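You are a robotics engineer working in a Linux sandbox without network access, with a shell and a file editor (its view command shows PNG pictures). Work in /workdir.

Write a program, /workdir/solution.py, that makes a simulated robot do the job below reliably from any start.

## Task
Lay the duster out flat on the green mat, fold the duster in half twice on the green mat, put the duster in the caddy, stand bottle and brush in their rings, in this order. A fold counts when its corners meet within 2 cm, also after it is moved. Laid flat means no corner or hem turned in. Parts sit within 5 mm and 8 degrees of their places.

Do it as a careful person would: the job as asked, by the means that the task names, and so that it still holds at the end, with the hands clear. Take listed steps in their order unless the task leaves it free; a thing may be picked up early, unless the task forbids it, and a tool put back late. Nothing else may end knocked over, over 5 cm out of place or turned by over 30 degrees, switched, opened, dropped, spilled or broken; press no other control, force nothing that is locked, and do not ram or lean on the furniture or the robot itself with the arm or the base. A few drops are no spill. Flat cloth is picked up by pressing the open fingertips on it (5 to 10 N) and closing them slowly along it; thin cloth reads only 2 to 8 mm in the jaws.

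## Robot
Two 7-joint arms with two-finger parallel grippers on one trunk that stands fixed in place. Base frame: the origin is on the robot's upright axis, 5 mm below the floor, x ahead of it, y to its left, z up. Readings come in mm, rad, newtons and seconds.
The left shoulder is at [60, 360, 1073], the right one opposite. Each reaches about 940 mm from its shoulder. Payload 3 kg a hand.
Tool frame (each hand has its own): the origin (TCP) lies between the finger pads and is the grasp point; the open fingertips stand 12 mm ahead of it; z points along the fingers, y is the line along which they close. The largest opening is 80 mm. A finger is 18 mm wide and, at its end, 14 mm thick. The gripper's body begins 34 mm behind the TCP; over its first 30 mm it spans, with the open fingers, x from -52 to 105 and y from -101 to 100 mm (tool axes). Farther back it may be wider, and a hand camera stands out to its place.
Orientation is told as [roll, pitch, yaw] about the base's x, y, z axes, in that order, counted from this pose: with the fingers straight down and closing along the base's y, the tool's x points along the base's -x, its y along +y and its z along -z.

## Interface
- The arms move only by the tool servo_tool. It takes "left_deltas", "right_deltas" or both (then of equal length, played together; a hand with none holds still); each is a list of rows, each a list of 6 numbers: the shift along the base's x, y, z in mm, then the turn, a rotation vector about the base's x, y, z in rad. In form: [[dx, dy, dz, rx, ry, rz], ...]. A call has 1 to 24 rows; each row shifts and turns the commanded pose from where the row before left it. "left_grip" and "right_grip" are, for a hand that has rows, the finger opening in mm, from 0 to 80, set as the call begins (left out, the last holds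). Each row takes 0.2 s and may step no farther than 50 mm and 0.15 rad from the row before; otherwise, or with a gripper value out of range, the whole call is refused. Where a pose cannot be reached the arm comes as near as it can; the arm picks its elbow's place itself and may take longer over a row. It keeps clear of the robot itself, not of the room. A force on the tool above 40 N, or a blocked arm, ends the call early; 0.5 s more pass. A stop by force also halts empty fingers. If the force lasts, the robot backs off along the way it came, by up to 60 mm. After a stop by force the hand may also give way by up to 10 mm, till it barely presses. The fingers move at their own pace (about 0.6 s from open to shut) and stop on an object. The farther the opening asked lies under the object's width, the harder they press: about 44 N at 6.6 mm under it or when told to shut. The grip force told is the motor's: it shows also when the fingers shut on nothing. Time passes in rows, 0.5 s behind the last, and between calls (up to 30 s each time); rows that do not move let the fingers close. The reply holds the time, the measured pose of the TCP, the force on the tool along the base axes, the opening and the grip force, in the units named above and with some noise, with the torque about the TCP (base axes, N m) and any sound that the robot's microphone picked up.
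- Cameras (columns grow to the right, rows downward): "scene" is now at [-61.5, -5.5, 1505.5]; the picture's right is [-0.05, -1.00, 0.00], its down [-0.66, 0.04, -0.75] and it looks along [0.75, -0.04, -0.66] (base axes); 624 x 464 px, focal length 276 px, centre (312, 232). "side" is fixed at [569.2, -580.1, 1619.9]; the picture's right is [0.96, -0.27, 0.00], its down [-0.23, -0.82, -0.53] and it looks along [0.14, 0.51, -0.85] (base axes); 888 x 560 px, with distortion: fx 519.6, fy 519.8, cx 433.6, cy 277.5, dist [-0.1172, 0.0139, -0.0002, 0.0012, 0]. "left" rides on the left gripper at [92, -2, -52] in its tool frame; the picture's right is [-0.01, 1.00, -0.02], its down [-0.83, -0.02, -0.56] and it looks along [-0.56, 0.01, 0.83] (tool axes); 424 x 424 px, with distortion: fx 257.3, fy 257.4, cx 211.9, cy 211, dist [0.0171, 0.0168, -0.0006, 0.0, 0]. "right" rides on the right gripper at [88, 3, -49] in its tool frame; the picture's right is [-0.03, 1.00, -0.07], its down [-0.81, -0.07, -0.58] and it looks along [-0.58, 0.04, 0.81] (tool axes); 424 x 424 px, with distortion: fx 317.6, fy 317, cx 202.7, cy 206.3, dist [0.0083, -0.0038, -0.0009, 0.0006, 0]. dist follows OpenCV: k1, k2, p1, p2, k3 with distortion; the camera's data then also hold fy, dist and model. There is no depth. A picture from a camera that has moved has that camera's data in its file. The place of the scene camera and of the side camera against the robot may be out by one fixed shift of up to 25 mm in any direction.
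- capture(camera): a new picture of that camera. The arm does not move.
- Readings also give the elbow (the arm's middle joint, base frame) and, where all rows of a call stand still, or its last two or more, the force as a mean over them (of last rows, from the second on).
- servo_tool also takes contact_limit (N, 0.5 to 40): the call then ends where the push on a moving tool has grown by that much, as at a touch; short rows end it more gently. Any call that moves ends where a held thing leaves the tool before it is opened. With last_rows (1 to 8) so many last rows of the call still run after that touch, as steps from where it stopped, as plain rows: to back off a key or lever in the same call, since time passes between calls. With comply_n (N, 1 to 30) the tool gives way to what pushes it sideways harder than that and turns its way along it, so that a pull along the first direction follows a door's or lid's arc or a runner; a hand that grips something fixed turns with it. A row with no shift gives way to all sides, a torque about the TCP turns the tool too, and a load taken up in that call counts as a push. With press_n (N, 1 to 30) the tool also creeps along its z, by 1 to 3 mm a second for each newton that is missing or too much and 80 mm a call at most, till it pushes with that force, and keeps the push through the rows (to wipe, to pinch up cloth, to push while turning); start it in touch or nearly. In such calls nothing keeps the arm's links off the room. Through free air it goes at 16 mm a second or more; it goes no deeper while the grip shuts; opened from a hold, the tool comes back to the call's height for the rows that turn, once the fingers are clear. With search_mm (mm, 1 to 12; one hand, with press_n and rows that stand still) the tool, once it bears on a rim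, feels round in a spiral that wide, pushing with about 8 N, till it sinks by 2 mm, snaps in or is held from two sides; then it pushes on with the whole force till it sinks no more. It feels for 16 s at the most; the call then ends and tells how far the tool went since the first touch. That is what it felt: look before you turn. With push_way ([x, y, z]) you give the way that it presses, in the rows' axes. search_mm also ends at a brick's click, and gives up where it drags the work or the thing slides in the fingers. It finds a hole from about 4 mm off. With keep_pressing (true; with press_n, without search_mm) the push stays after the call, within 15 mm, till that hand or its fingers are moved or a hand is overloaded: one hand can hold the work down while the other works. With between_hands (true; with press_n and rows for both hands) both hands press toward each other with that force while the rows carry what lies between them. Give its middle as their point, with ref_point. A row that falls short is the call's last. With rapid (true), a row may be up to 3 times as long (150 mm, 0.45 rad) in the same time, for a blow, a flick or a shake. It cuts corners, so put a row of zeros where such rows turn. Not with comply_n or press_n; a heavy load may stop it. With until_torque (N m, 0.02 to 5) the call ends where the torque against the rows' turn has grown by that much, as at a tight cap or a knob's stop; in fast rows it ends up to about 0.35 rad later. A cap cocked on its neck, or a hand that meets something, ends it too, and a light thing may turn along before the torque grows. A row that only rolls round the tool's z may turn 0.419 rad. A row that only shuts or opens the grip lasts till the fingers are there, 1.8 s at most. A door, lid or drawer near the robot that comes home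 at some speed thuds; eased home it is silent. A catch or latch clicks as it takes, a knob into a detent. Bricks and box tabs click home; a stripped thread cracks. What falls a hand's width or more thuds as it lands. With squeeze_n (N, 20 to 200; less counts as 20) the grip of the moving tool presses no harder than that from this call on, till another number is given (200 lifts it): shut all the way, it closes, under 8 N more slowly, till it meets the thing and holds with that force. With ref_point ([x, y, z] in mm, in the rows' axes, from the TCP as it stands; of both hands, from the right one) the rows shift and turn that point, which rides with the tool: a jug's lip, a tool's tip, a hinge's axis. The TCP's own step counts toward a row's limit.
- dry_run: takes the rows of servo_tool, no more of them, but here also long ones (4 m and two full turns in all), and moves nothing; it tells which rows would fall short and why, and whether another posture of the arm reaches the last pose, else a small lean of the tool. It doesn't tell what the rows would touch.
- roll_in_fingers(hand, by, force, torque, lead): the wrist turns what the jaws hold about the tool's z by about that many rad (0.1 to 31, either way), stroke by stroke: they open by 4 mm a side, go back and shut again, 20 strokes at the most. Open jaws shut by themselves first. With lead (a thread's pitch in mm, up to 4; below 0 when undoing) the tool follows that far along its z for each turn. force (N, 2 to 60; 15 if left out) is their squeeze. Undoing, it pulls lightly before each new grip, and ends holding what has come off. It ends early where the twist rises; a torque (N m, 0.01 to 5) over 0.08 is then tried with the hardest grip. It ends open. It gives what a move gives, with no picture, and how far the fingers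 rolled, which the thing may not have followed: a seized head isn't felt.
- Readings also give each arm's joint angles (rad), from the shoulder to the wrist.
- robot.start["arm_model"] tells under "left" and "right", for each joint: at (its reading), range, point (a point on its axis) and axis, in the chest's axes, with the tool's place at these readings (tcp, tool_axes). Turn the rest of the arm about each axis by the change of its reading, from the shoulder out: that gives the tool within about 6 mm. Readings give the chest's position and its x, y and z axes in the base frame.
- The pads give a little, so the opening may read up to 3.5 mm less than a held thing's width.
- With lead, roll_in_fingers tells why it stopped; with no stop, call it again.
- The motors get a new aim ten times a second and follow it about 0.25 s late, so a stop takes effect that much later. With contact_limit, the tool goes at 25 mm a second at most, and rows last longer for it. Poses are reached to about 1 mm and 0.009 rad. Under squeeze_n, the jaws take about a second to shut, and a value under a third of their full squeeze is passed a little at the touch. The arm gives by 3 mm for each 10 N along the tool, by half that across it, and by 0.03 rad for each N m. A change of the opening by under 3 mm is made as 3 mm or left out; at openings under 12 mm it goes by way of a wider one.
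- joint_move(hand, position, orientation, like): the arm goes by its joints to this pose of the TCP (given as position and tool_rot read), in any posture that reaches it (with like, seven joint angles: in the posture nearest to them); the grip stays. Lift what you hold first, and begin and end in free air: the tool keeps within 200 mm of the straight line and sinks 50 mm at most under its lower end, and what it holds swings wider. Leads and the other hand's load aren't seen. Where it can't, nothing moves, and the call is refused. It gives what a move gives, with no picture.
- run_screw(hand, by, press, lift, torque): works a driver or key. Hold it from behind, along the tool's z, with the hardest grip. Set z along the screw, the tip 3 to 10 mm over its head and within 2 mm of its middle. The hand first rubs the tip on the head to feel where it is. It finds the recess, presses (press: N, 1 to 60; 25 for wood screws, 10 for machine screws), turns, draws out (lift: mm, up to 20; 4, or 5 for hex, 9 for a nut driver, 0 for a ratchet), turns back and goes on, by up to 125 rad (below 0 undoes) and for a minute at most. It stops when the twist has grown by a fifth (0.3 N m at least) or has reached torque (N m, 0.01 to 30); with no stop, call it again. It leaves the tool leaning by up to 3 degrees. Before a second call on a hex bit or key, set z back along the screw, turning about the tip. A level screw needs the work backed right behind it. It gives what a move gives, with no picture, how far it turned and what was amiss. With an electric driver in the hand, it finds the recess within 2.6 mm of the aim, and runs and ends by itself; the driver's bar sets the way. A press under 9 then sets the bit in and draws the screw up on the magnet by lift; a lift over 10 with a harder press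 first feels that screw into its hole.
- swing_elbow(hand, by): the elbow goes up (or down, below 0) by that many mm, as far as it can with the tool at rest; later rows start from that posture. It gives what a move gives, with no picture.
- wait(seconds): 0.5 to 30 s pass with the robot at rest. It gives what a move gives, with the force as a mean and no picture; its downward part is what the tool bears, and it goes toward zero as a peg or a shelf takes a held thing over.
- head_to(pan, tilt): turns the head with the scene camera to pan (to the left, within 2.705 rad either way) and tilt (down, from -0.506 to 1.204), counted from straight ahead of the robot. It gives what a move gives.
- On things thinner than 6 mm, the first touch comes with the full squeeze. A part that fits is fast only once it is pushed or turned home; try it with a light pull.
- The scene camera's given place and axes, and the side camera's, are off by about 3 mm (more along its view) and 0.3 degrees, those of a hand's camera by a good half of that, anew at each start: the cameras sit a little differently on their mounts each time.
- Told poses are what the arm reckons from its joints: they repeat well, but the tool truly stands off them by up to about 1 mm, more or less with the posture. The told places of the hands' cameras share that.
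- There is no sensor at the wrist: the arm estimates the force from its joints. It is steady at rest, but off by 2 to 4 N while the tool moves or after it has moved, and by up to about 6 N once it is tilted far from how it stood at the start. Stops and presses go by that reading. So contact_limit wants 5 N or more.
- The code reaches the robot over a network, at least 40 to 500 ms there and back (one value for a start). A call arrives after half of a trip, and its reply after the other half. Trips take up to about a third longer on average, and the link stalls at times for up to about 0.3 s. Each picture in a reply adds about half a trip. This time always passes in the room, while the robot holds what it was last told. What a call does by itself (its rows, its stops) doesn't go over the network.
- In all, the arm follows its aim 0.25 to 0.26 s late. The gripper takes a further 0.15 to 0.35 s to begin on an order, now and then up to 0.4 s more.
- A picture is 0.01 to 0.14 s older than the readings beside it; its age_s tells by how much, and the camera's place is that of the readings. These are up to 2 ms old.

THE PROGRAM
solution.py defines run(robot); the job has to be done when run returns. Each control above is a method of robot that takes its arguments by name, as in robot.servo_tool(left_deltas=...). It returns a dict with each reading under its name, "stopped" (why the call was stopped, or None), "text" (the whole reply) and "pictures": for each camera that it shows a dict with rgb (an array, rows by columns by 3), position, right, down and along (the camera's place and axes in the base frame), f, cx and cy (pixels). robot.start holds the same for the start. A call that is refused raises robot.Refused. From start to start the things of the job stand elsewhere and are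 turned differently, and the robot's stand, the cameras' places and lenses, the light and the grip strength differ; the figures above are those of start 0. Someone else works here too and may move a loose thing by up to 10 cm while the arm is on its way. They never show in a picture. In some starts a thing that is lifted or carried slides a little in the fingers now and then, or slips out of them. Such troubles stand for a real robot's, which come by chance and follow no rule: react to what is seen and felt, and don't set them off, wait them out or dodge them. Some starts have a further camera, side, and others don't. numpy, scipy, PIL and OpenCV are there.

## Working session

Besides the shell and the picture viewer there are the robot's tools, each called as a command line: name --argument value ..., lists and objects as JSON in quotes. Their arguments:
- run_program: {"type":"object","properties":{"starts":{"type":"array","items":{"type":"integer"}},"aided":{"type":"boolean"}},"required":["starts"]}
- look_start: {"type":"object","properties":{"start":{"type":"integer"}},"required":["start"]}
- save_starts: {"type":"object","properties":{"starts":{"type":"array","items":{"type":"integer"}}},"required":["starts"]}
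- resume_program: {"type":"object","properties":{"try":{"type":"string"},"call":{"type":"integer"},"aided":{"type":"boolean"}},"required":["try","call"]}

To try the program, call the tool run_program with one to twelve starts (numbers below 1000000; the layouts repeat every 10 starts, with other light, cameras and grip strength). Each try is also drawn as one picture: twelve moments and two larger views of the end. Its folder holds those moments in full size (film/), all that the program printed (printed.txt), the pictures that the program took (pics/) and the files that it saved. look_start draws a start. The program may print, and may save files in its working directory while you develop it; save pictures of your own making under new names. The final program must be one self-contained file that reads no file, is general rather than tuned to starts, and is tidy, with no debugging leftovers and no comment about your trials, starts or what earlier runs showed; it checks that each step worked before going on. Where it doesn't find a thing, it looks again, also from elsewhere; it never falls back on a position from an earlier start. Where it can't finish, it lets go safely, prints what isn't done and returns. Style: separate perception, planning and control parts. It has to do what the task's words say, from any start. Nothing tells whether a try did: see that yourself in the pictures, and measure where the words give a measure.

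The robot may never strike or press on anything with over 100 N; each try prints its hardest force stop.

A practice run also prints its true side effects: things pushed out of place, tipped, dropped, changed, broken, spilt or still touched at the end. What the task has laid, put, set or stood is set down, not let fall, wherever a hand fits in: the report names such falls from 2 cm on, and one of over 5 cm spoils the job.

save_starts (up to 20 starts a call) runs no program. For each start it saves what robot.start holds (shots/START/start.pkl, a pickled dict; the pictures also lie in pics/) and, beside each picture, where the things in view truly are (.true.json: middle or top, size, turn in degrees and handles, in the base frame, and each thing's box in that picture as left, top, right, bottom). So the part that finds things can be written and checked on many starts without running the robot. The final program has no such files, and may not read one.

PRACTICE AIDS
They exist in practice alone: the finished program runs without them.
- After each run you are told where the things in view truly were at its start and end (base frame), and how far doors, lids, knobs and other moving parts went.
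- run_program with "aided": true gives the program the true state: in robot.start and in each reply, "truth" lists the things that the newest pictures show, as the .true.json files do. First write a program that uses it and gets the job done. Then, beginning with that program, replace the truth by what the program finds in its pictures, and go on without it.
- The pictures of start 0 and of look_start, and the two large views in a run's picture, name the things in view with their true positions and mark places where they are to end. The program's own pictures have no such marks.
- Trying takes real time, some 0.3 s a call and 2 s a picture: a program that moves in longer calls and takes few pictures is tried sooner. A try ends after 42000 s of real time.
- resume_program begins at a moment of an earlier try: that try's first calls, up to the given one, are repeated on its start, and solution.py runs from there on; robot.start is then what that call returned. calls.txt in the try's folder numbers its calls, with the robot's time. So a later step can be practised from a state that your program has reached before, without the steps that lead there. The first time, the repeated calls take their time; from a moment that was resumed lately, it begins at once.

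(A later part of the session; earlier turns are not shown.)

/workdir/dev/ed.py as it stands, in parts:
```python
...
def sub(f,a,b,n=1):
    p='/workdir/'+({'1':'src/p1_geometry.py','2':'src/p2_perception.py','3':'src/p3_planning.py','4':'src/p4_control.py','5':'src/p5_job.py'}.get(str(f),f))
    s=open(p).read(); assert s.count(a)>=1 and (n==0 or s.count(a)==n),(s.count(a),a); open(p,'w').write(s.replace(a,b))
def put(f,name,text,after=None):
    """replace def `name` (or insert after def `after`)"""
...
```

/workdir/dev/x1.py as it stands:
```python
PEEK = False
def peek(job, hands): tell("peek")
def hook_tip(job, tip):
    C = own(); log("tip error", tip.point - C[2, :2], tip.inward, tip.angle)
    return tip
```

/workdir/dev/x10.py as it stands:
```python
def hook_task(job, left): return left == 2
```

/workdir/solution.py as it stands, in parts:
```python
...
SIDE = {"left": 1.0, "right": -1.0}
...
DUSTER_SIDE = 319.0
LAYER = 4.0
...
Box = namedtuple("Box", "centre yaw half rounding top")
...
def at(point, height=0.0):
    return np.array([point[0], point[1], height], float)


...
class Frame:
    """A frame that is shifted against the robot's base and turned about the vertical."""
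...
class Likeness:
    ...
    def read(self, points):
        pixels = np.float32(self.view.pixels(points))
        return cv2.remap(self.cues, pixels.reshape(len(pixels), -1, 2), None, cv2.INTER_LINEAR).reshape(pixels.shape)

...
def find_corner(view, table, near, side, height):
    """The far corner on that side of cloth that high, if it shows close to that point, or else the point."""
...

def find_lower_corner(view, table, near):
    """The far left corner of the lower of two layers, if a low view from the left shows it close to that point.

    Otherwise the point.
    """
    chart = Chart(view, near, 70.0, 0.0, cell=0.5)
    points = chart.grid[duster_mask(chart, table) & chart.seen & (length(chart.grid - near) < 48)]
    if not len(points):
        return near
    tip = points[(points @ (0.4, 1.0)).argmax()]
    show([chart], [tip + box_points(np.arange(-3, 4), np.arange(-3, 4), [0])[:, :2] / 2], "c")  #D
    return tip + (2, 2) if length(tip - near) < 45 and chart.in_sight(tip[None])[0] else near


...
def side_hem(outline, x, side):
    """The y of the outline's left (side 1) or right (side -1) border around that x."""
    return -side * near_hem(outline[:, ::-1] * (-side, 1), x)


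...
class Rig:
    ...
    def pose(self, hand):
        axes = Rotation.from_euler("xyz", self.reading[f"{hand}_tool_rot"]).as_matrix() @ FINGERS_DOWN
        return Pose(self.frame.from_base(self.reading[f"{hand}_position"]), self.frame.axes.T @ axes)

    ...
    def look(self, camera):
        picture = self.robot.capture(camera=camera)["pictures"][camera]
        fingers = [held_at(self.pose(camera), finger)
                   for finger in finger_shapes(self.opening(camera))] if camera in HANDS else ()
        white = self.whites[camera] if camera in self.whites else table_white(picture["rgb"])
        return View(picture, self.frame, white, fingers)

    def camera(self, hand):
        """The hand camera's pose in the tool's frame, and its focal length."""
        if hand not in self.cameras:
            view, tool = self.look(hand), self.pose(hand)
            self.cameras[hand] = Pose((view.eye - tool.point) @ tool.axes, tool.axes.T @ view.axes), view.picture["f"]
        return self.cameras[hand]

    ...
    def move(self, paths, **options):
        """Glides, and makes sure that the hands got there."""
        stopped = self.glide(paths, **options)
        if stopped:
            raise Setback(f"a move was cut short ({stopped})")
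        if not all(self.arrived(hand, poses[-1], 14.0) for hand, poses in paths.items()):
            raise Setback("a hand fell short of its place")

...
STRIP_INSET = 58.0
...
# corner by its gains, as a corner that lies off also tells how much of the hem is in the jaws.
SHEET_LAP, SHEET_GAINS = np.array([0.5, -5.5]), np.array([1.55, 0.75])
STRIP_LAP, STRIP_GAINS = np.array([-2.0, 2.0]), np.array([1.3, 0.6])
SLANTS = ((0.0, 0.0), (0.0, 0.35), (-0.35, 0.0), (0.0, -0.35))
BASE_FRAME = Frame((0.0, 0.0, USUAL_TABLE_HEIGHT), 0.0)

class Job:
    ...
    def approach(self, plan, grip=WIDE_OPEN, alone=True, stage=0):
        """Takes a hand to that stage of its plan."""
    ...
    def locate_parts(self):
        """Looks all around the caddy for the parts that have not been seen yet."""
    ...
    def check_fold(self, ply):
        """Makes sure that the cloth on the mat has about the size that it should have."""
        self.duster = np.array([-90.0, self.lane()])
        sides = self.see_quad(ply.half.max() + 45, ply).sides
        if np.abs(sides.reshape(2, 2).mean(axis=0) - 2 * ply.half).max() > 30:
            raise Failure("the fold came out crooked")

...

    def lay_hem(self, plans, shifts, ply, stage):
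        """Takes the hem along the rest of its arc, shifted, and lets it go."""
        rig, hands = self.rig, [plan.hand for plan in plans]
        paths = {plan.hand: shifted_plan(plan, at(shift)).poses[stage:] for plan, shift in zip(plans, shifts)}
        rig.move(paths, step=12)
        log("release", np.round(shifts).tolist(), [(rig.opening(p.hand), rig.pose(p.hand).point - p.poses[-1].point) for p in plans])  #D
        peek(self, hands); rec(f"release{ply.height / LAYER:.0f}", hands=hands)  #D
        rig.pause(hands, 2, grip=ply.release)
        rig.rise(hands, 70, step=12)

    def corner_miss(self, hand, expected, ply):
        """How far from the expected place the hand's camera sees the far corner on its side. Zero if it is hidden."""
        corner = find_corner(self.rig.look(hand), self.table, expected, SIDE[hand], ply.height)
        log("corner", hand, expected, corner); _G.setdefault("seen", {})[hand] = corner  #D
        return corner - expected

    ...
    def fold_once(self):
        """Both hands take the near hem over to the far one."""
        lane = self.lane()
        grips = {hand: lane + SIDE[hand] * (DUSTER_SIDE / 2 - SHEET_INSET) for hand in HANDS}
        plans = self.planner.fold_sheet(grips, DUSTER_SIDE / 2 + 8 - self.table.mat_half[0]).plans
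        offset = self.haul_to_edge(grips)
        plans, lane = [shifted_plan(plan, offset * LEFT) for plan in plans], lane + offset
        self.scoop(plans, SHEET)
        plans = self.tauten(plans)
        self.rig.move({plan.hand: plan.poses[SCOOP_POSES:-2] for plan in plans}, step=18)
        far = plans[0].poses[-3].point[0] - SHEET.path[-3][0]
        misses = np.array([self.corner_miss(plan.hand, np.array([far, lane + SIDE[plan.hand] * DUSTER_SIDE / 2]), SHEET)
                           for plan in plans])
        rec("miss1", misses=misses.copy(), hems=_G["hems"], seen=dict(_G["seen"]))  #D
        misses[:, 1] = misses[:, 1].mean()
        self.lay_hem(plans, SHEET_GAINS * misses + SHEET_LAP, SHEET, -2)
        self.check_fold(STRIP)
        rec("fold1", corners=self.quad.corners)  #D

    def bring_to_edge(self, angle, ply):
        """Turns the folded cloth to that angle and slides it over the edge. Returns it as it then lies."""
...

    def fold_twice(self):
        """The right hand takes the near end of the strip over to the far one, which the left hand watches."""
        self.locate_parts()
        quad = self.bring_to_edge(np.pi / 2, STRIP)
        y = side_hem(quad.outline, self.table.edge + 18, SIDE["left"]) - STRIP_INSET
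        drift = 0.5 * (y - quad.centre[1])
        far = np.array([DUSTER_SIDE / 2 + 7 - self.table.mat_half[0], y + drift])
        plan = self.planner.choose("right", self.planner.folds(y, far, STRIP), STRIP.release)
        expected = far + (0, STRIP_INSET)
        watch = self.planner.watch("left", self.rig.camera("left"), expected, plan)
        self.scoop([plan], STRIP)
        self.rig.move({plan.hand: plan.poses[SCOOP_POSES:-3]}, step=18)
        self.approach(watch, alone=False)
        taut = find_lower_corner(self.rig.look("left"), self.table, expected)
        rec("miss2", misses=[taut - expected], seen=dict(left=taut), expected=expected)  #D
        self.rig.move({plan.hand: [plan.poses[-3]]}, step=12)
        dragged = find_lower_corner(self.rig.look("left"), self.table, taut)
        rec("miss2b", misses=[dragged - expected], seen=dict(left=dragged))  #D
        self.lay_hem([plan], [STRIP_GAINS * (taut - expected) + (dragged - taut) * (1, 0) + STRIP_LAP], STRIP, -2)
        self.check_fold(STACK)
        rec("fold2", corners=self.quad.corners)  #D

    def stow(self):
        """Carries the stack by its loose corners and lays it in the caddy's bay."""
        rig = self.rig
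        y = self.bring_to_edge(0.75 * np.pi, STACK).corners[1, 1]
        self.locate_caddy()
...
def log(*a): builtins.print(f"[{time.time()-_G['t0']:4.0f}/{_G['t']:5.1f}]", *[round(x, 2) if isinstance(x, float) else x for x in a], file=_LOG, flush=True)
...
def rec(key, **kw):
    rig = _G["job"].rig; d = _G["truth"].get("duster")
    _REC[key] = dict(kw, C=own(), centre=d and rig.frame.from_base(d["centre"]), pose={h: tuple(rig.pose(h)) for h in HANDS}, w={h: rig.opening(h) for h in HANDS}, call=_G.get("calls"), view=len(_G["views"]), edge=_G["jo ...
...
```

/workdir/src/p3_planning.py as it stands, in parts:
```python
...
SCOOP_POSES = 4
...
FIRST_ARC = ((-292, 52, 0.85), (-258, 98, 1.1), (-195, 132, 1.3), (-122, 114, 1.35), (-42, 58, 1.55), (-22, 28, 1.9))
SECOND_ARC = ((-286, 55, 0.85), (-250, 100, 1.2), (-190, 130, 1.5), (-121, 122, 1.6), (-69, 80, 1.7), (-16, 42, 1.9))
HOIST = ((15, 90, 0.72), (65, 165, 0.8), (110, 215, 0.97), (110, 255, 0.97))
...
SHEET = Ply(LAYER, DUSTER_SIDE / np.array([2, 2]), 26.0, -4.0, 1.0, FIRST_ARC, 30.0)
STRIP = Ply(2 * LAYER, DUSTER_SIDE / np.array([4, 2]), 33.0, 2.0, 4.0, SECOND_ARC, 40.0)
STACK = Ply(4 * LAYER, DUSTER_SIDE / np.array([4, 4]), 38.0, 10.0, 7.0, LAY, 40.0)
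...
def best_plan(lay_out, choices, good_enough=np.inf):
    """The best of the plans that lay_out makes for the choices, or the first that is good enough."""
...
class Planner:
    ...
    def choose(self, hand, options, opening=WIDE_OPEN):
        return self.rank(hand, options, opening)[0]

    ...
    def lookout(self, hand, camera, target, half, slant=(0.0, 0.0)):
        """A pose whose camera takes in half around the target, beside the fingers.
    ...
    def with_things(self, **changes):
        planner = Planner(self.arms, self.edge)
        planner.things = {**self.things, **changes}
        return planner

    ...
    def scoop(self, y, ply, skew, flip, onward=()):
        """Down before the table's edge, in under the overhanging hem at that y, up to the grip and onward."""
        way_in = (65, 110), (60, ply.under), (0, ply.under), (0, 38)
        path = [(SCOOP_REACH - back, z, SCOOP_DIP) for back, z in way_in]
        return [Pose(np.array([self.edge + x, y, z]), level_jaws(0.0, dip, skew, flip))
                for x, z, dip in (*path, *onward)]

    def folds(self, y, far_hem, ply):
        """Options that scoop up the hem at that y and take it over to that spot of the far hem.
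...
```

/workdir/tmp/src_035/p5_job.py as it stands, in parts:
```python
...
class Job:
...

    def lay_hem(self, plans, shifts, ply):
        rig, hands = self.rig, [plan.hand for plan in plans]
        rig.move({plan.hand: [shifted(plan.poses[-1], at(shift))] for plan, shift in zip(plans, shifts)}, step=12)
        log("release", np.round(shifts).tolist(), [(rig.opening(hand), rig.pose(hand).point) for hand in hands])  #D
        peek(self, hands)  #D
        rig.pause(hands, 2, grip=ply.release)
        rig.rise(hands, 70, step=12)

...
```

```bash
cd /workdir && cat > tmp/e.py <<'EOF'
exec(open('dev/ed.py').read())
put(2,'find_lower_corner','')
sub(3,"(-121, 122, 1.6), (-69, 80, 1.7), (-16, 42, 1.9))","(-121, 122, 1.6), (-44, 75, 1.7), (-22, 42, 1.9))")
put(3,'watch','''
    def watch(self, hand, camera, target, busy, slants):
        """A lookout from the hand's own side, at one of the slants, that keeps clear of the other hand's plan."""
        aware = self.with_things(hands=[Box(pose.point[:2], 0.0, 110.0, 25.0, 450.0) for pose in busy.poses])
        return best_plan(lambda slant: aware.lookout(hand, camera, at(target), 200, (0.0, SIDE[hand] * slant)),
                         slants, 1.0)
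''')
put(5,'fold_twice','''
    def fold_twice(self):
        """The right hand takes the near end of the strip over to the far one, which the left hand watches.

        A low look tells the x of the far corner best, and a steep one its y.
        """
        self.locate_parts()
        quad = self.bring_to_edge(np.pi / 2, STRIP)
        y = side_hem(quad.outline, self.table.edge + 18, SIDE["left"]) - STRIP_INSET
        drift = 0.5 * (y - quad.centre[1])
        far = np.array([DUSTER_SIDE / 2 + 7 - self.table.mat_half[0], y + drift])
        plan = self.planner.choose("right", self.planner.folds(y, far, STRIP), STRIP.release)
        expected = far + (0, STRIP_INSET)
        low, steep = (self.planner.watch("left", self.rig.camera("left"), expected, plan, slants)
                      for slants in (LOW_SLANTS, STEEP_SLANTS))
        self.scoop([plan], STRIP)
        self.rig.move({plan.hand: plan.poses[SCOOP_POSES:-2]}, step=18)
        self.approach(steep, alone=False)
        miss = self.corner_miss("left", expected, STRIP.height)
        self.approach(low, alone=False)
        miss[0] = self.corner_miss("left", expected, LAYER)[0]
        rec("miss2", misses=[miss.copy()], seen=dict(left=expected + miss), expected=expected)  #D
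        self.lay_hem([plan], [STRIP_GAINS * miss + STRIP_LAP], STRIP)
        self.check_fold(STACK)
        rec("fold2", corners=self.quad.corners)  #D
''')
put(5,'corner_miss','''
    def corner_miss(self, hand, expected, height):
        """How far from the expected place the hand's camera sees the far corner on its side. Zero if it is hidden."""
        corner = find_corner(self.rig.look(hand), self.table, expected, SIDE[hand], height)
        log("corner", hand, expected, corner); _G.setdefault("seen", {})[hand] = corner  #D
        return corner - expected
''')
sub(5,"def lay_hem(self, plans, shifts, ply, stage):","def lay_hem(self, plans, shifts, ply):")
sub(5,".poses[stage:] for plan, shift",".poses[-2:] for plan, shift")
sub(5,"SHEET_GAINS * misses + SHEET_LAP, SHEET, -2)","SHEET_GAINS * misses + SHEET_LAP, SHEET)")
sub(5,"lane + SIDE[plan.hand] * DUSTER_SIDE / 2]), SHEET)","lane + SIDE[plan.hand] * DUSTER_SIDE / 2]), LAYER)")
sub(5,"np.array([0.5, -5.5]), np.array([1.55, 0.75])","np.array([-0.5, -6.0]), np.array([1.55, 0.75])")
sub(5,"np.array([-2.0, 2.0]), np.array([1.3, 0.6])","np.array([7.5, 3.6]), np.array([1.7, 0.62])")
sub(5,"BASE_FRAME = Frame(","LOW_SLANTS, STEEP_SLANTS = (1.9, 1.6, 1.3, 1.0), (0.8, 1.1, 1.5)\nBASE_FRAME = Frame(")
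EOF
python tmp/e.py && python dev/build.py dev/x1.py dev/x10.py && python -m pyflakes solution.py | head; cat dev/rs.py; grep -n "SECOND_ARC =" src/p3_planning.py tmp/src_054/p3_planning.py; grep -n "corner\|hems\|scooped\|release" runs/056_start171/printed.txt | head -30
```

```text
1956 lines
import sys,glob,pickle,numpy as np
from scipy.spatial.distance import cdist
np.set_printoptions(precision=1,suppress=True,linewidth=200,legacy='1.25')
def I(v): return ','.join(f'{x:+.0f}' for x in np.ravel(v))
def stk(r):
    C=r['C']; d=C.mean(0)-r['centre']; a=np.arctan2(d[1],d[0])-np.pi/4; c,s=np.cos(a),np.sin(a)
    return (C-C[1])@np.array([[c,-s,0],[s,c,0],[0,0,1]])
def S(r):
    D=stk(r); return ' '.join(I(D[i,:2]) for i in (0,3,2))+f" ={cdist(D[:,:2],D[:,:2]).max():.0f}/{cdist(D,D).max():.0f}"
def J(r,h):
    p,A=r['pose'][h]; n=A[:,1]*np.sign(A[0,1]); return f"{h[0]} z{p[2]:.0f} d{np.arctan2(np.hypot(*n[:2]),n[2]):.1f} s{np.arcsin(np.cross([0,0,1],n)@A[:,2]/np.hypot(*n[:2])):+.1f}"
def norm(R):
    if 'flat' in R:
        C=R['flat']['C'][:,:2]; o=[int((C@d).argmax()) for d in ((-1,-1),(1,-1),(1,1),(-1,1))]
        for r in R.values():
            if r.get('C') is not None: r['C']=r['C'][o]
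    return R
def recs(names):
    for n in names:
        for d in sorted(glob.glob(f'/workdir/runs/{n}_*')):
            try: yield d.split('start')[-1],norm(pickle.load(open(d+'/rec.pkl','rb')))
            except FileNotFoundError: print(d,'no rec')
if __name__=='__main__':
    R=list(recs([a for a in sys.argv[1:] if a[0]!='-'])); Q='-q' in sys.argv; P=(lambda *a:None) if Q else print
    print('fold1'); T=[]
    for s,r in R:
        if 'fold1' not in r: print(s,'-'); continue
        o=[]; row=[]
        for k,(h,n,f) in enumerate((('right',0,1),('left',3,2))):
            p=r['release1']['pose'][h][0]; C=r['fold1']['C']; row+=[*(C[n]-C[f])]
            o.append(f"{J(r['release1'],h)} hem{r['miss1']['hems'][k]:.0f} miss {I(r['miss1']['misses'][k])} l{r['release1']['C'][n,2]-p[2]:.0f} t-x {C[n,0]-p[0]:.0f} gap {I(C[n]-C[f])}")
        P(s,' | '.join(o)); T.append(row)
    print('mean',np.mean(T,0),'sd',np.std(T,0)); print('fold2'); T=[]
    for s,r in R:
        if 'fold2' not in r: print(s,'-'); continue
        h=r['release2']['hands'][0]; p=r['release2']['pose'][h][0]; C=r['fold2']['C']; T.append(stk(r['fold2'])[[0,3,2],:2].ravel())
        P(s,J(r['release2'],h),f"w{r['scoop2']['w'][h]} err{I(r['edge2']['err'][0])} yaw{r['edge2']['yaw']:+.2f} miss",I(r['miss2']['misses'][0]),'held',I(r['release2']['C'][3]-p),I(r['release2']['C'][2]-p),'t-x',I((C[3]-p)[:2]),'|',S(r['fold2']))
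    print('mean',np.mean(T,0),'sd',np.std(T,0)); print('stow'); T=[]; U=[]
    for s,r in R:
        if 'bay' not in r: print(s,'-'); continue
        h=r['release4']['hands'][0]; T.append(stk(r['bay'])[[0,3,2],:2].ravel()); U.append(T[-1]-stk(r['fold2'])[[0,3,2],:2].ravel())
        P(s,J(r['release4'],h),f"w{r['scoop4']['w'][h]} edge",S(r['edge4']),'| bay',S(r['bay']),'off',I(r['bay']['off']),f"{r['bay']['yaw']:+.2f}")
    print('mean',np.mean(T,0),'sd',np.std(T,0)); print('change',np.mean(U,0),'sd',np.std(U,0))
src/p3_planning.py:21:SECOND_ARC = ((-286, 55, 0.85), (-250, 100, 1.2), (-190, 130, 1.5), (-121, 122, 1.6), (-44, 75, 1.7), (-22, 42, 1.9))
tmp/src_054/p3_planning.py:21:SECOND_ARC = ((-286, 55, 0.85), (-250, 100, 1.2), (-190, 130, 1.5), (-121, 122, 1.6), (-69, 80, 1.7), (-16, 42, 1.9))
python3.13: No module named pyflakes
```

```bash
cd /workdir && ls runs | tail -12; ls runs/056*171*; head -c 3500 runs/056*171*/printed.txt; python dev/dec.py 056 2>&1 | head -30
```

```text
054_start209
055_start203
056_start170
056_start171
056_start172
056_start174
056_start175
056_start176
056_start177
056_start178
056_start179
056_start203
c16.png
c17.png
c21.png
c22.png
calls.txt
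film
film.png
log.txt
pics
printed.txt
rec.pkl
solution.py
v01.png
v02.png
v03.png
v04.png
v05.png
v06.png
v07.png
v08.png
v09.png
v10.png
v11.png
v12.png
v13.png
v14.png
v15.png
v18.png
v19.png
v20.png
v23.png
v24.png
v25.png
v26.png
views.pkl
170 r z28 d1.9 s-0.2 held +10,+26 err +2 miss +0,+6 drag +3,+0 t-x +23 gap +1,-8,+8
170 l z28 d1.5 s+0.0 held +11,+20 err +1 miss -3,+0 drag +1,-1 t-x +30 gap +0,-7,+8
171 r z30 d1.9 s-0.2 held +4,+20 err +5 miss -26,-15 drag -1,+1 t-x +46 gap +17,-1,+11
171 l z28 d1.9 s-0.0 held +8,+30 err +2 miss -2,-26 drag +1,-0 t-x +25 gap +4,+0,+10
172 r z28 d1.9 s-0.2 held +12,+28 err +5 miss -5,+10 drag +4,+0 t-x +20 gap -3,-2,+22
172 l z28 d1.5 s-0.0 held +21,+24 err +2 miss -10,+4 drag +0,+0 t-x +32 gap -1,-8,+8
174 r z27 d1.9 s-0.2 held +12,+27 err +7 miss +2,+4 drag +1,+0 t-x +22 gap +7,-3,+12
174 l z28 d1.5 s+0.0 held +13,+24 err +5 miss +3,-4 drag +3,+0 t-x +32 gap +6,-8,+11
175 r z28 d1.9 s+0.4 held -1,+24 err +4 miss +8,-1 drag +2,-1 t-x +14 gap -0,-3,+7
175 l z37 d1.3 s-0.0 held +6,+27 err -0 miss +2,-3 drag +0,+0 t-x +36 gap -0,-2,+6
176 r z29 d1.9 s-0.2 held +6,+22 err +5 miss +5,+6 drag +3,-2 t-x +20 gap +5,-1,+7
176 l z28 d1.5 s-0.0 held +6,+30 err +0 miss +1,+0 drag -1,-2 t-x +24 gap -1,-2,+6
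177 r z28 d1.9 s-0.2 held +18,+27 err +3 miss -7,+5 drag +1,+1 t-x +23 gap -1,-9,+17
177 l z28 d1.7 s+0.0 held +17,+20 err +3 miss -7,-2 drag +0,+0 t-x +30 gap +4,-8,+9
178 r z29 d1.9 s-0.2 held +11,+27 err +3 miss +2,+6 drag +3,+0 t-x +24 gap +5,-7,+13
178 l z29 d1.7 s+0.0 held +13,+25 err +6 miss +1,-1 drag +1,+1 t-x +27 gap +7,-8,+10
179 r z27 d1.9 s-0.2 held +12,+28 err +5 miss -4,+12 drag +4,+1 t-x +21 gap -4,-8,+20
179 l z37 d1.3 s+0.0 held +17,+24 err +10 miss -8,+1 drag +0,+3 t-x +39 gap +5,-11,+4
203 r z28 d1.9 s+0.2 held +5,+27 err +7 miss +3,+3 drag +3,-2 t-x +18 gap +4,-4,+8
203 l z46 d1.3 s-0.2 held +7,+26 err +5 miss -3,-6 drag +0,+0 t-x +39 gap +4,-4,+7
mean +10,+25,+4,-2,+0,+1,-0,+27,+3,-5,+10
sd [5.2 2.9 2.4 7.  8.4 1.6 1.2 8.  4.6 3.2 4.6]
170 z41 d1.9 s-0.2 held +8,+49 err -7,+3 miss -2,-4 drag +5,+0 t-x +24,+52 | +8,+1 +0,-1 -5,+1 =13/19
171 z43 d1.7 s-0.2 held +11,+51 err -5,-3 miss -1,-10 drag +5,+1 t-x +27,+55 | +2,+18 +0,+13 -9,+7 =18/23
172 z43 d1.9 s-0.2 held +15,+43 err -4,+14 miss -23,+8 drag +12,+2 t-x +41,+54 | +5,-2 +4,+7 -2,+12 =16/19
174 z41 d1.9 s-0.2 held +17,+50 err -2,+0 miss -4,+0 drag +1,+0 t-x +24,+56 | +4,+9 +5,+8 +2,+0 =9/18
175 z43 d1.9 s-0.2 held +8,+52 err -4,+9 miss -4,+2 drag +5,+0 t-x +23,+57 | +3,-1 -3,+7 -14,+10 =20/24
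176 z42 d1.9 s-0.2 held +5,+52 err -2,+1 miss +3,+6 drag +6,+0 t-x +18,+58 | +1,+4 -5,+1 -14,+5 =15/23
177 z43 d1.7 s-0.2 held +18,+49 err -8,+6 miss -15,+0 drag +3,+1 t-x +37,+56 | +10,-2 +3,+7 +0,+5 =12/20
178 z42 d1.7 s-0.2 held +17,+51 err -3,-2 miss -16,-5 drag +6,+1 t-x +42,+52 | +7,+6 +12,+2 +9,-6 =12/22
```

run_program --starts '[180,181,182,183,184,185,186,187,188,189]' --aided true

```text
start 180: the program ran to its end; ended at 484 s after 208 calls; force stops 1, the hardest at 40 N; side effects: none; picture: runs/057_start180/film.png
truly, at the start (base frame, mm): duster middle [757.0, -393.0, 763.0], its own corners [[747.0, -414.0, 747.0], [868.0, -434.0, 748.0], [732.0, -291.0, 749.0], [609.0, -460.0, 749.0]], 36% lying open; green mat top [772.0, -140.0, 745.0], turned -85.0 degrees; caddy top [666.0, 158.0, 749.0], turned -84.0 degrees; caddy middle [706.0, 162.0, 765.0], turned -84.0 degrees; shelf cleaner bottle middle [794.0, 369.0, 816.0], turned -98.0 degrees; round shelf brush middle [667.0, 312.0, 793.0], turned -75.0 degrees
truly, at the end (base frame, mm): duster middle [665.0, 161.0, 763.0], its own corners [[597.0, 79.0, 758.0], [600.0, 81.0, 752.0], [607.0, 89.0, 770.0], [605.0, 82.0, 766.0]], 23% lying open; green mat top [772.0, -140.0, 745.0], turned -85.0 degrees; caddy top [666.0, 158.0, 749.0], turned -84.0 degrees; caddy middle [706.0, 162.0, 765.0], turned -84.0 degrees; shelf cleaner bottle middle [794.0, 369.0, 816.0], turned -98.0 degrees; round shelf brush middle [667.0, 312.0, 793.0], turned -75.0 degrees
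truly, parts that move: ceiling light switch turns from -7 (shut) to 7 (open) degrees: 7 at the start, 7 to 7 on the way, 7 at the end; shelf light switch turns from -7 (shut) to 7 (open) degrees: 7 at the start, 7 to 7 on the way, 7 at the end

start 181: the program ran to its end; ended at 463 s after 214 calls; force stops 0; side effects: none; picture: runs/057_start181/film.png
truly, at the start (base frame, mm): duster middle [824.0, -272.0, 763.0], its own corners [[815.0, -294.0, 745.0], [937.0, -311.0, 745.0], [765.0, -173.0, 747.0], [689.0, -323.0, 748.0]], 32% lying open; green mat top [754.0, 8.0, 742.0], turned -80.0 degrees; caddy top [721.0, 304.0, 746.0], turned -60.0 degrees; caddy middle [756.0, 324.0, 762.0], turned -60.0 degrees; shelf cleaner bottle middle [732.0, 487.0, 813.0], turned -61.0 degrees; round shelf brush middle [619.0, 444.0, 790.0], turned -88.0 degrees
truly, at the end (base frame, mm): duster middle [717.0, 300.0, 759.0], its own corners [[682.0, 199.0, 758.0], [688.0, 196.0, 749.0], [695.0, 203.0, 769.0], [686.0, 197.0, 766.0]], 25% lying open; green mat top [754.0, 8.0, 742.0], turned -80.0 degrees; caddy top [721.0, 304.0, 746.0], turned -60.0 degrees; caddy middle [756.0, 324.0, 762.0], turned -60.0 degrees; shelf cleaner bottle middle [732.0, 487.0, 813.0], turned -61.0 degrees; round shelf brush middle [619.0, 444.0, 790.0], turned -88.0 degrees; shelf light switch middle [741.0, -610.0, 1145.0], turned to 7.0 degrees (shut -7.0, open 7.0); ceiling light switch middle [768.0, -605.0, 1145.0], turned to 7.0 degrees (shut -7.0, open 7.0)
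truly, parts that move: shelf light switch turns from -7 (shut) to 7 (open) degrees: 7 at the start, 7 to 7 on the way, 7 at the end; ceiling light switch turns from -7 (shut) to 7 (open) degrees: 7 at the start, 7 to 7 on the way, 7 at the end

start 182: the program ran to its end; ended at 395 s after 176 calls; force stops 0; side effects: none; picture: runs/057_start182/film.png
truly, at the start (base frame, mm): duster middle [795.0, -375.0, 764.0], its own corners [[777.0, -391.0, 747.0], [872.0, -480.0, 748.0], [825.0, -267.0, 749.0], [646.0, -338.0, 750.0]], 34% lying open; green mat top [766.0, -156.0, 745.0], turned -94.0 degrees; caddy top [714.0, 167.0, 749.0], turned -95.0 degrees; caddy middle [754.0, 163.0, 765.0], turned -95.0 degrees; shelf cleaner bottle middle [860.0, 314.0, 816.0], turned -81.0 degrees; round shelf brush middle [728.0, 339.0, 793.0], turned -88.0 degrees
truly, at the end (base frame, mm): duster middle [711.0, 166.0, 763.0], its own corners [[625.0, 108.0, 760.0], [629.0, 102.0, 752.0], [634.0, 97.0, 769.0], [626.0, 97.0, 765.0]], 25% lying open; green mat top [766.0, -156.0, 745.0], turned -94.0 degrees; caddy top [714.0, 167.0, 749.0], turned -95.0 degrees; caddy middle [754.0, 163.0, 765.0], turned -95.0 degrees; shelf cleaner bottle middle [860.0, 314.0, 816.0], turned -81.0 degrees; round shelf brush middle [728.0, 339.0, 793.0], turned -88.0 degrees; shelf light switch middle [598.0, -751.0, 1148.0], turned to 7.0 degrees (shut -7.0, open 7.0); ceiling light switch middle [625.0, -753.0, 1148.0], turned to 7.0 degrees (shut -7.0, open 7.0)
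truly, parts that move: shelf light switch turns from -7 (shut) to 7 (open) degrees: 7 at the start, 7 to 7 on the way, 7 at the end; ceiling light switch turns from -7 (shut) to 7 (open) degrees: 7 at the start, 7 to 7 on the way, 7 at the end

start 183: the program ran to its end; ended at 418 s after 176 calls; force stops 0; side effects: none; picture: runs/057_start183/film.png
truly, at the start (base frame, mm): duster middle [597.0, -685.0, 766.0], its own corners [[579.0, -695.0, 751.0], [664.0, -781.0, 749.0], [639.0, -544.0, 752.0], [443.0, -654.0, 751.0]], 34% lying open; green mat top [666.0, -400.0, 747.0], turned -98.0 degrees; caddy top [678.0, -126.0, 751.0], turned -76.0 degrees; caddy middle [716.0, -116.0, 767.0], turned -76.0 degrees; shelf cleaner bottle middle [786.0, 93.0, 818.0], turned -71.0 degrees; round shelf brush middle [681.0, 102.0, 795.0], turned -79.0 degrees
truly, at the end (base frame, mm): duster middle [678.0, -125.0, 764.0], its own corners [[616.0, -206.0, 759.0], [625.0, -214.0, 754.0], [629.0, -217.0, 768.0], [614.0, -216.0, 766.0]], 27% lying open; green mat top [666.0, -400.0, 747.0], turned -98.0 degrees; caddy top [678.0, -126.0, 751.0], turned -76.0 degrees; caddy middle [716.0, -116.0, 767.0], turned -76.0 degrees; shelf cleaner bottle middle [786.0, 93.0, 818.0], turned -71.0 degrees; round shelf brush middle [681.0, 102.0, 795.0], turned -79.0 degrees
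truly, parts that move: ceiling light switch turns from -7 (shut) to 7 (open) degrees: 7 at the start, 7 to 7 on the way, 7 at the end; shelf light switch turns from -7 (shut) to 7 (open) degrees: 7 at the start, 7 to 7 on the way, 7 at the end

start 184: the program ran to its end; ended at 369 s after 178 calls; force stops 0; side effects: none; picture: runs/057_start184/film.png
truly, at the start (base frame, mm): duster middle [687.0, -403.0, 756.0], its own corners [[671.0, -418.0, 742.0], [751.0, -511.0, 742.0], [724.0, -240.0, 744.0], [542.0, -360.0, 743.0]], 42% lying open; green mat top [748.0, -194.0, 739.0], turned -96.0 degrees; caddy top [718.0, 86.0, 743.0], turned -72.0 degrees; caddy middle [756.0, 99.0, 759.0], turned -72.0 degrees; shelf cleaner bottle middle [854.0, 301.0, 810.0], turned -112.0 degrees; round shelf brush middle [746.0, 310.0, 787.0], turned -135.0 degrees
truly, at the end (base frame, mm): duster middle [711.0, 83.0, 757.0], its own corners [[654.0, -6.0, 754.0], [663.0, -9.0, 746.0], [667.0, -9.0, 764.0], [659.0, -12.0, 761.0]], 25% lying open; green mat top [748.0, -194.0, 739.0], turned -96.0 degrees; caddy top [718.0, 86.0, 743.0], turned -72.0 degrees; caddy middle [756.0, 99.0, 759.0], turned -72.0 degrees; shelf cleaner bottle middle [854.0, 301.0, 810.0], turned -112.0 degrees; round shelf brush middle [746.0, 310.0, 787.0], turned -135.0 degrees; shelf light switch middle [558.0, -782.0, 1142.0], turned to 7.0 degrees (shut -7.0, open 7.0); ceiling light switch middle [584.0, -785.0, 1142.0], turned to 7.0 degrees (shut -7.0, open 7.0)
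truly, parts that move: shelf light switch turns from -7 (shut) to 7 (open) degrees: 7 at the start, 7 to 7 on the way, 7 at the end; ceiling light switch turns from -7 (shut) to 7 (open) degrees: 7 at the start, 7 to 7 on the way, 7 at the end

start 185: the program ran to its end; ended at 382 s after 154 calls; force stops 0; side effects: none; picture: runs/057_start185/film.png
truly, at the start (base frame, mm): duster middle [831.0, -393.0, 756.0], its own corners [[811.0, -406.0, 739.0], [896.0, -488.0, 739.0], [844.0, -273.0, 741.0], [685.0, -360.0, 741.0]], 33% lying open; green mat top [770.0, -208.0, 736.0], turned -89.0 degrees; caddy top [757.0, 81.0, 740.0], turned -79.0 degrees; caddy middle [796.0, 88.0, 756.0], turned -79.0 degrees; shelf cleaner bottle middle [813.0, 277.0, 807.0], turned -110.0 degrees; round shelf brush middle [689.0, 265.0, 784.0], turned -75.0 degrees
truly, at the end (base frame, mm): duster middle [752.0, 77.0, 754.0], its own corners [[686.0, -9.0, 754.0], [696.0, -13.0, 743.0], [699.0, -9.0, 765.0], [691.0, -10.0, 760.0]], 25% lying open; green mat top [770.0, -208.0, 736.0], turned -89.0 degrees; caddy top [757.0, 81.0, 740.0], turned -79.0 degrees; caddy middle [796.0, 88.0, 756.0], turned -79.0 degrees; shelf cleaner bottle middle [813.0, 277.0, 807.0], turned -110.0 degrees; round shelf brush middle [689.0, 265.0, 784.0], turned -75.0 degrees
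truly, parts that move: ceiling light switch turns from -7 (shut) to 7 (open) degrees: 7 at the start, 7 to 7 on the way, 7 at the end; shelf light switch turns from -7 (shut) to 7 (open) degrees: 7 at the start, 7 to 7 on the way, 7 at the end

start 186: the program ran to its end; ended at 434 s after 165 calls; force stops 0; side effects: none; picture: runs/057_start186/film.png
truly, at the start (base frame, mm): duster middle [766.0, -407.0, 751.0], its own corners [[746.0, -419.0, 734.0], [843.0, -494.0, 734.0], [769.0, -278.0, 735.0], [605.0, -402.0, 736.0]], 34% lying open; green mat top [775.0, -153.0, 731.0], turned -90.0 degrees; caddy top [710.0, 172.0, 735.0], turned -90.0 degrees; caddy middle [750.0, 172.0, 751.0], turned -90.0 degrees; shelf cleaner bottle middle [845.0, 347.0, 802.0], turned -115.0 degrees; round shelf brush middle [703.0, 339.0, 779.0], turned -67.0 degrees
truly, at the end (base frame, mm): duster middle [712.0, 175.0, 749.0], its own corners [[632.0, 107.0, 747.0], [640.0, 100.0, 738.0], [635.0, 103.0, 758.0], [627.0, 105.0, 754.0]], 26% lying open; green mat top [775.0, -153.0, 731.0], turned -90.0 degrees; caddy top [710.0, 172.0, 735.0], turned -90.0 degrees; caddy middle [750.0, 172.0, 751.0], turned -90.0 degrees; shelf cleaner bottle middle [845.0, 347.0, 802.0], turned -115.0 degrees; round shelf brush middle [703.0, 339.0, 779.0], turned -67.0 degrees; shelf light switch middle [650.0, -758.0, 1134.0], turned to 7.0 degrees (shut -7.0, open 7.0)
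truly, parts that move: shelf light switch turns from -7 (shut) to 7 (open) degrees: 7 at the start, 7 to 7 on the way, 7 at the end; ceiling light switch turns from -7 (shut) to 7 (open) degrees: 7 at the start, 7 to 7 on the way, 7 at the end

start 187: the program ran to its end; ended at 399 s after 173 calls; force stops 0; side effects: none; picture: runs/057_start187/film.png
truly, at the start (base frame, mm): duster middle [817.0, -388.0, 759.0], its own corners [[807.0, -412.0, 742.0], [927.0, -447.0, 742.0], [790.0, -278.0, 744.0], [664.0, -430.0, 744.0]], 35% lying open; green mat top [762.0, -110.0, 740.0], turned -84.0 degrees; caddy top [655.0, 175.0, 743.0], turned -81.0 degrees; caddy middle [694.0, 181.0, 759.0], turned -81.0 degrees; shelf cleaner bottle middle [783.0, 353.0, 810.0], turned -99.0 degrees; round shelf brush middle [633.0, 378.0, 787.0], turned -112.0 degrees
truly, at the end (base frame, mm): duster middle [650.0, 172.0, 758.0], its own corners [[578.0, 89.0, 760.0], [590.0, 83.0, 746.0], [589.0, 92.0, 765.0], [583.0, 98.0, 763.0]], 25% lying open; green mat top [762.0, -110.0, 740.0], turned -84.0 degrees; caddy top [655.0, 175.0, 743.0], turned -81.0 degrees; caddy middle [694.0, 181.0, 759.0], turned -81.0 degrees; shelf cleaner bottle middle [783.0, 353.0, 810.0], turned -99.0 degrees; round shelf brush middle [633.0, 378.0, 787.0], turned -112.0 degrees

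start 188: the program ran to its end; ended at 113 s after 57 calls; force stops 0; side effects: none; picture: runs/057_start188/film.png
truly, at the start (base frame, mm): duster middle [813.0, -329.0, 762.0], its own corners [[803.0, -354.0, 745.0], [920.0, -368.0, 745.0], [783.0, -219.0, 746.0], [662.0, -387.0, 747.0]], 35% lying open; green mat top [752.0, -72.0, 742.0], turned -85.0 degrees; caddy top [723.0, 235.0, 746.0], turned -83.0 degrees; caddy middle [763.0, 240.0, 762.0], turned -83.0 degrees; shelf cleaner bottle middle [771.0, 434.0, 813.0], turned -61.0 degrees; round shelf brush middle [642.0, 387.0, 790.0], turned -78.0 degrees
truly, at the end (base frame, mm): duster middle [813.0, -329.0, 762.0], its own corners [[803.0, -354.0, 745.0], [920.0, -368.0, 745.0], [783.0, -219.0, 746.0], [662.0, -387.0, 747.0]], 35% lying open; green mat top [752.0, -72.0, 742.0], turned -85.0 degrees; caddy top [723.0, 235.0, 746.0], turned -83.0 degrees; caddy middle [763.0, 240.0, 762.0], turned -83.0 degrees; shelf cleaner bottle middle [771.0, 434.0, 813.0], turned -61.0 degrees; round shelf brush middle [642.0, 387.0, 790.0], turned -78.0 degrees; shelf light switch middle [682.0, -686.0, 1145.0], turned to 7.0 degrees (shut -7.0, open 7.0); ceiling light switch middle [709.0, -684.0, 1145.0], turned to 7.0 degrees (shut -7.0, open 7.0)
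truly, parts that move: shelf light switch turns from -7 (shut) to 7 (open) degrees: 7 at the start, 7 to 7 on the way, 7 at the end; ceiling light switch turns from -7 (shut) to 7 (open) degrees: 7 at the start, 7 to 7 on the way, 7 at the end
Not done, as the caddy was not found: lay the duster out flat, fold it twice, put it in the caddy, stand the bottle in its ring, stand the brush in its ring.

start 189: the program ran to its end; ended at 477 s after 192 calls; force stops 0; side effects: none; picture: runs/057_start189/film.png
truly, at the start (base frame, mm): duster middle [689.0, -484.0, 767.0], its own corners [[679.0, -502.0, 752.0], [801.0, -534.0, 752.0], [644.0, -389.0, 752.0], [542.0, -527.0, 754.0]], 34% lying open; green mat top [719.0, -251.0, 749.0], turned -100.0 degrees; caddy top [740.0, 66.0, 753.0], turned -107.0 degrees; caddy middle [778.0, 54.0, 769.0], turned -107.0 degrees; shelf cleaner bottle middle [866.0, 224.0, 820.0], turned -104.0 degrees; round shelf brush middle [769.0, 231.0, 797.0], turned -86.0 degrees
truly, at the end (base frame, mm): duster middle [741.0, 71.0, 765.0], its own corners [[649.0, 35.0, 761.0], [644.0, 26.0, 756.0], [654.0, 24.0, 772.0], [642.0, 26.0, 769.0]], 24% lying open; green mat top [719.0, -251.0, 749.0], turned -100.0 degrees; caddy top [740.0, 66.0, 753.0], turned -107.0 degrees; caddy middle [778.0, 54.0, 769.0], turned -107.0 degrees; shelf cleaner bottle middle [866.0, 224.0, 820.0], turned -104.0 degrees; round shelf brush middle [769.0, 231.0, 797.0], turned -86.0 degrees; shelf light switch middle [492.0, -825.0, 1152.0], turned to 7.0 degrees (shut -7.0, open 7.0)
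truly, parts that move: shelf light switch turns from -7 (shut) to 7 (open) degrees: 7 at the start, 7 to 7 on the way, 7 at the end; ceiling light switch turns from -7 (shut) to 7 (open) degrees: 7 at the start, 7 to 7 on the way, 7 at the end
```

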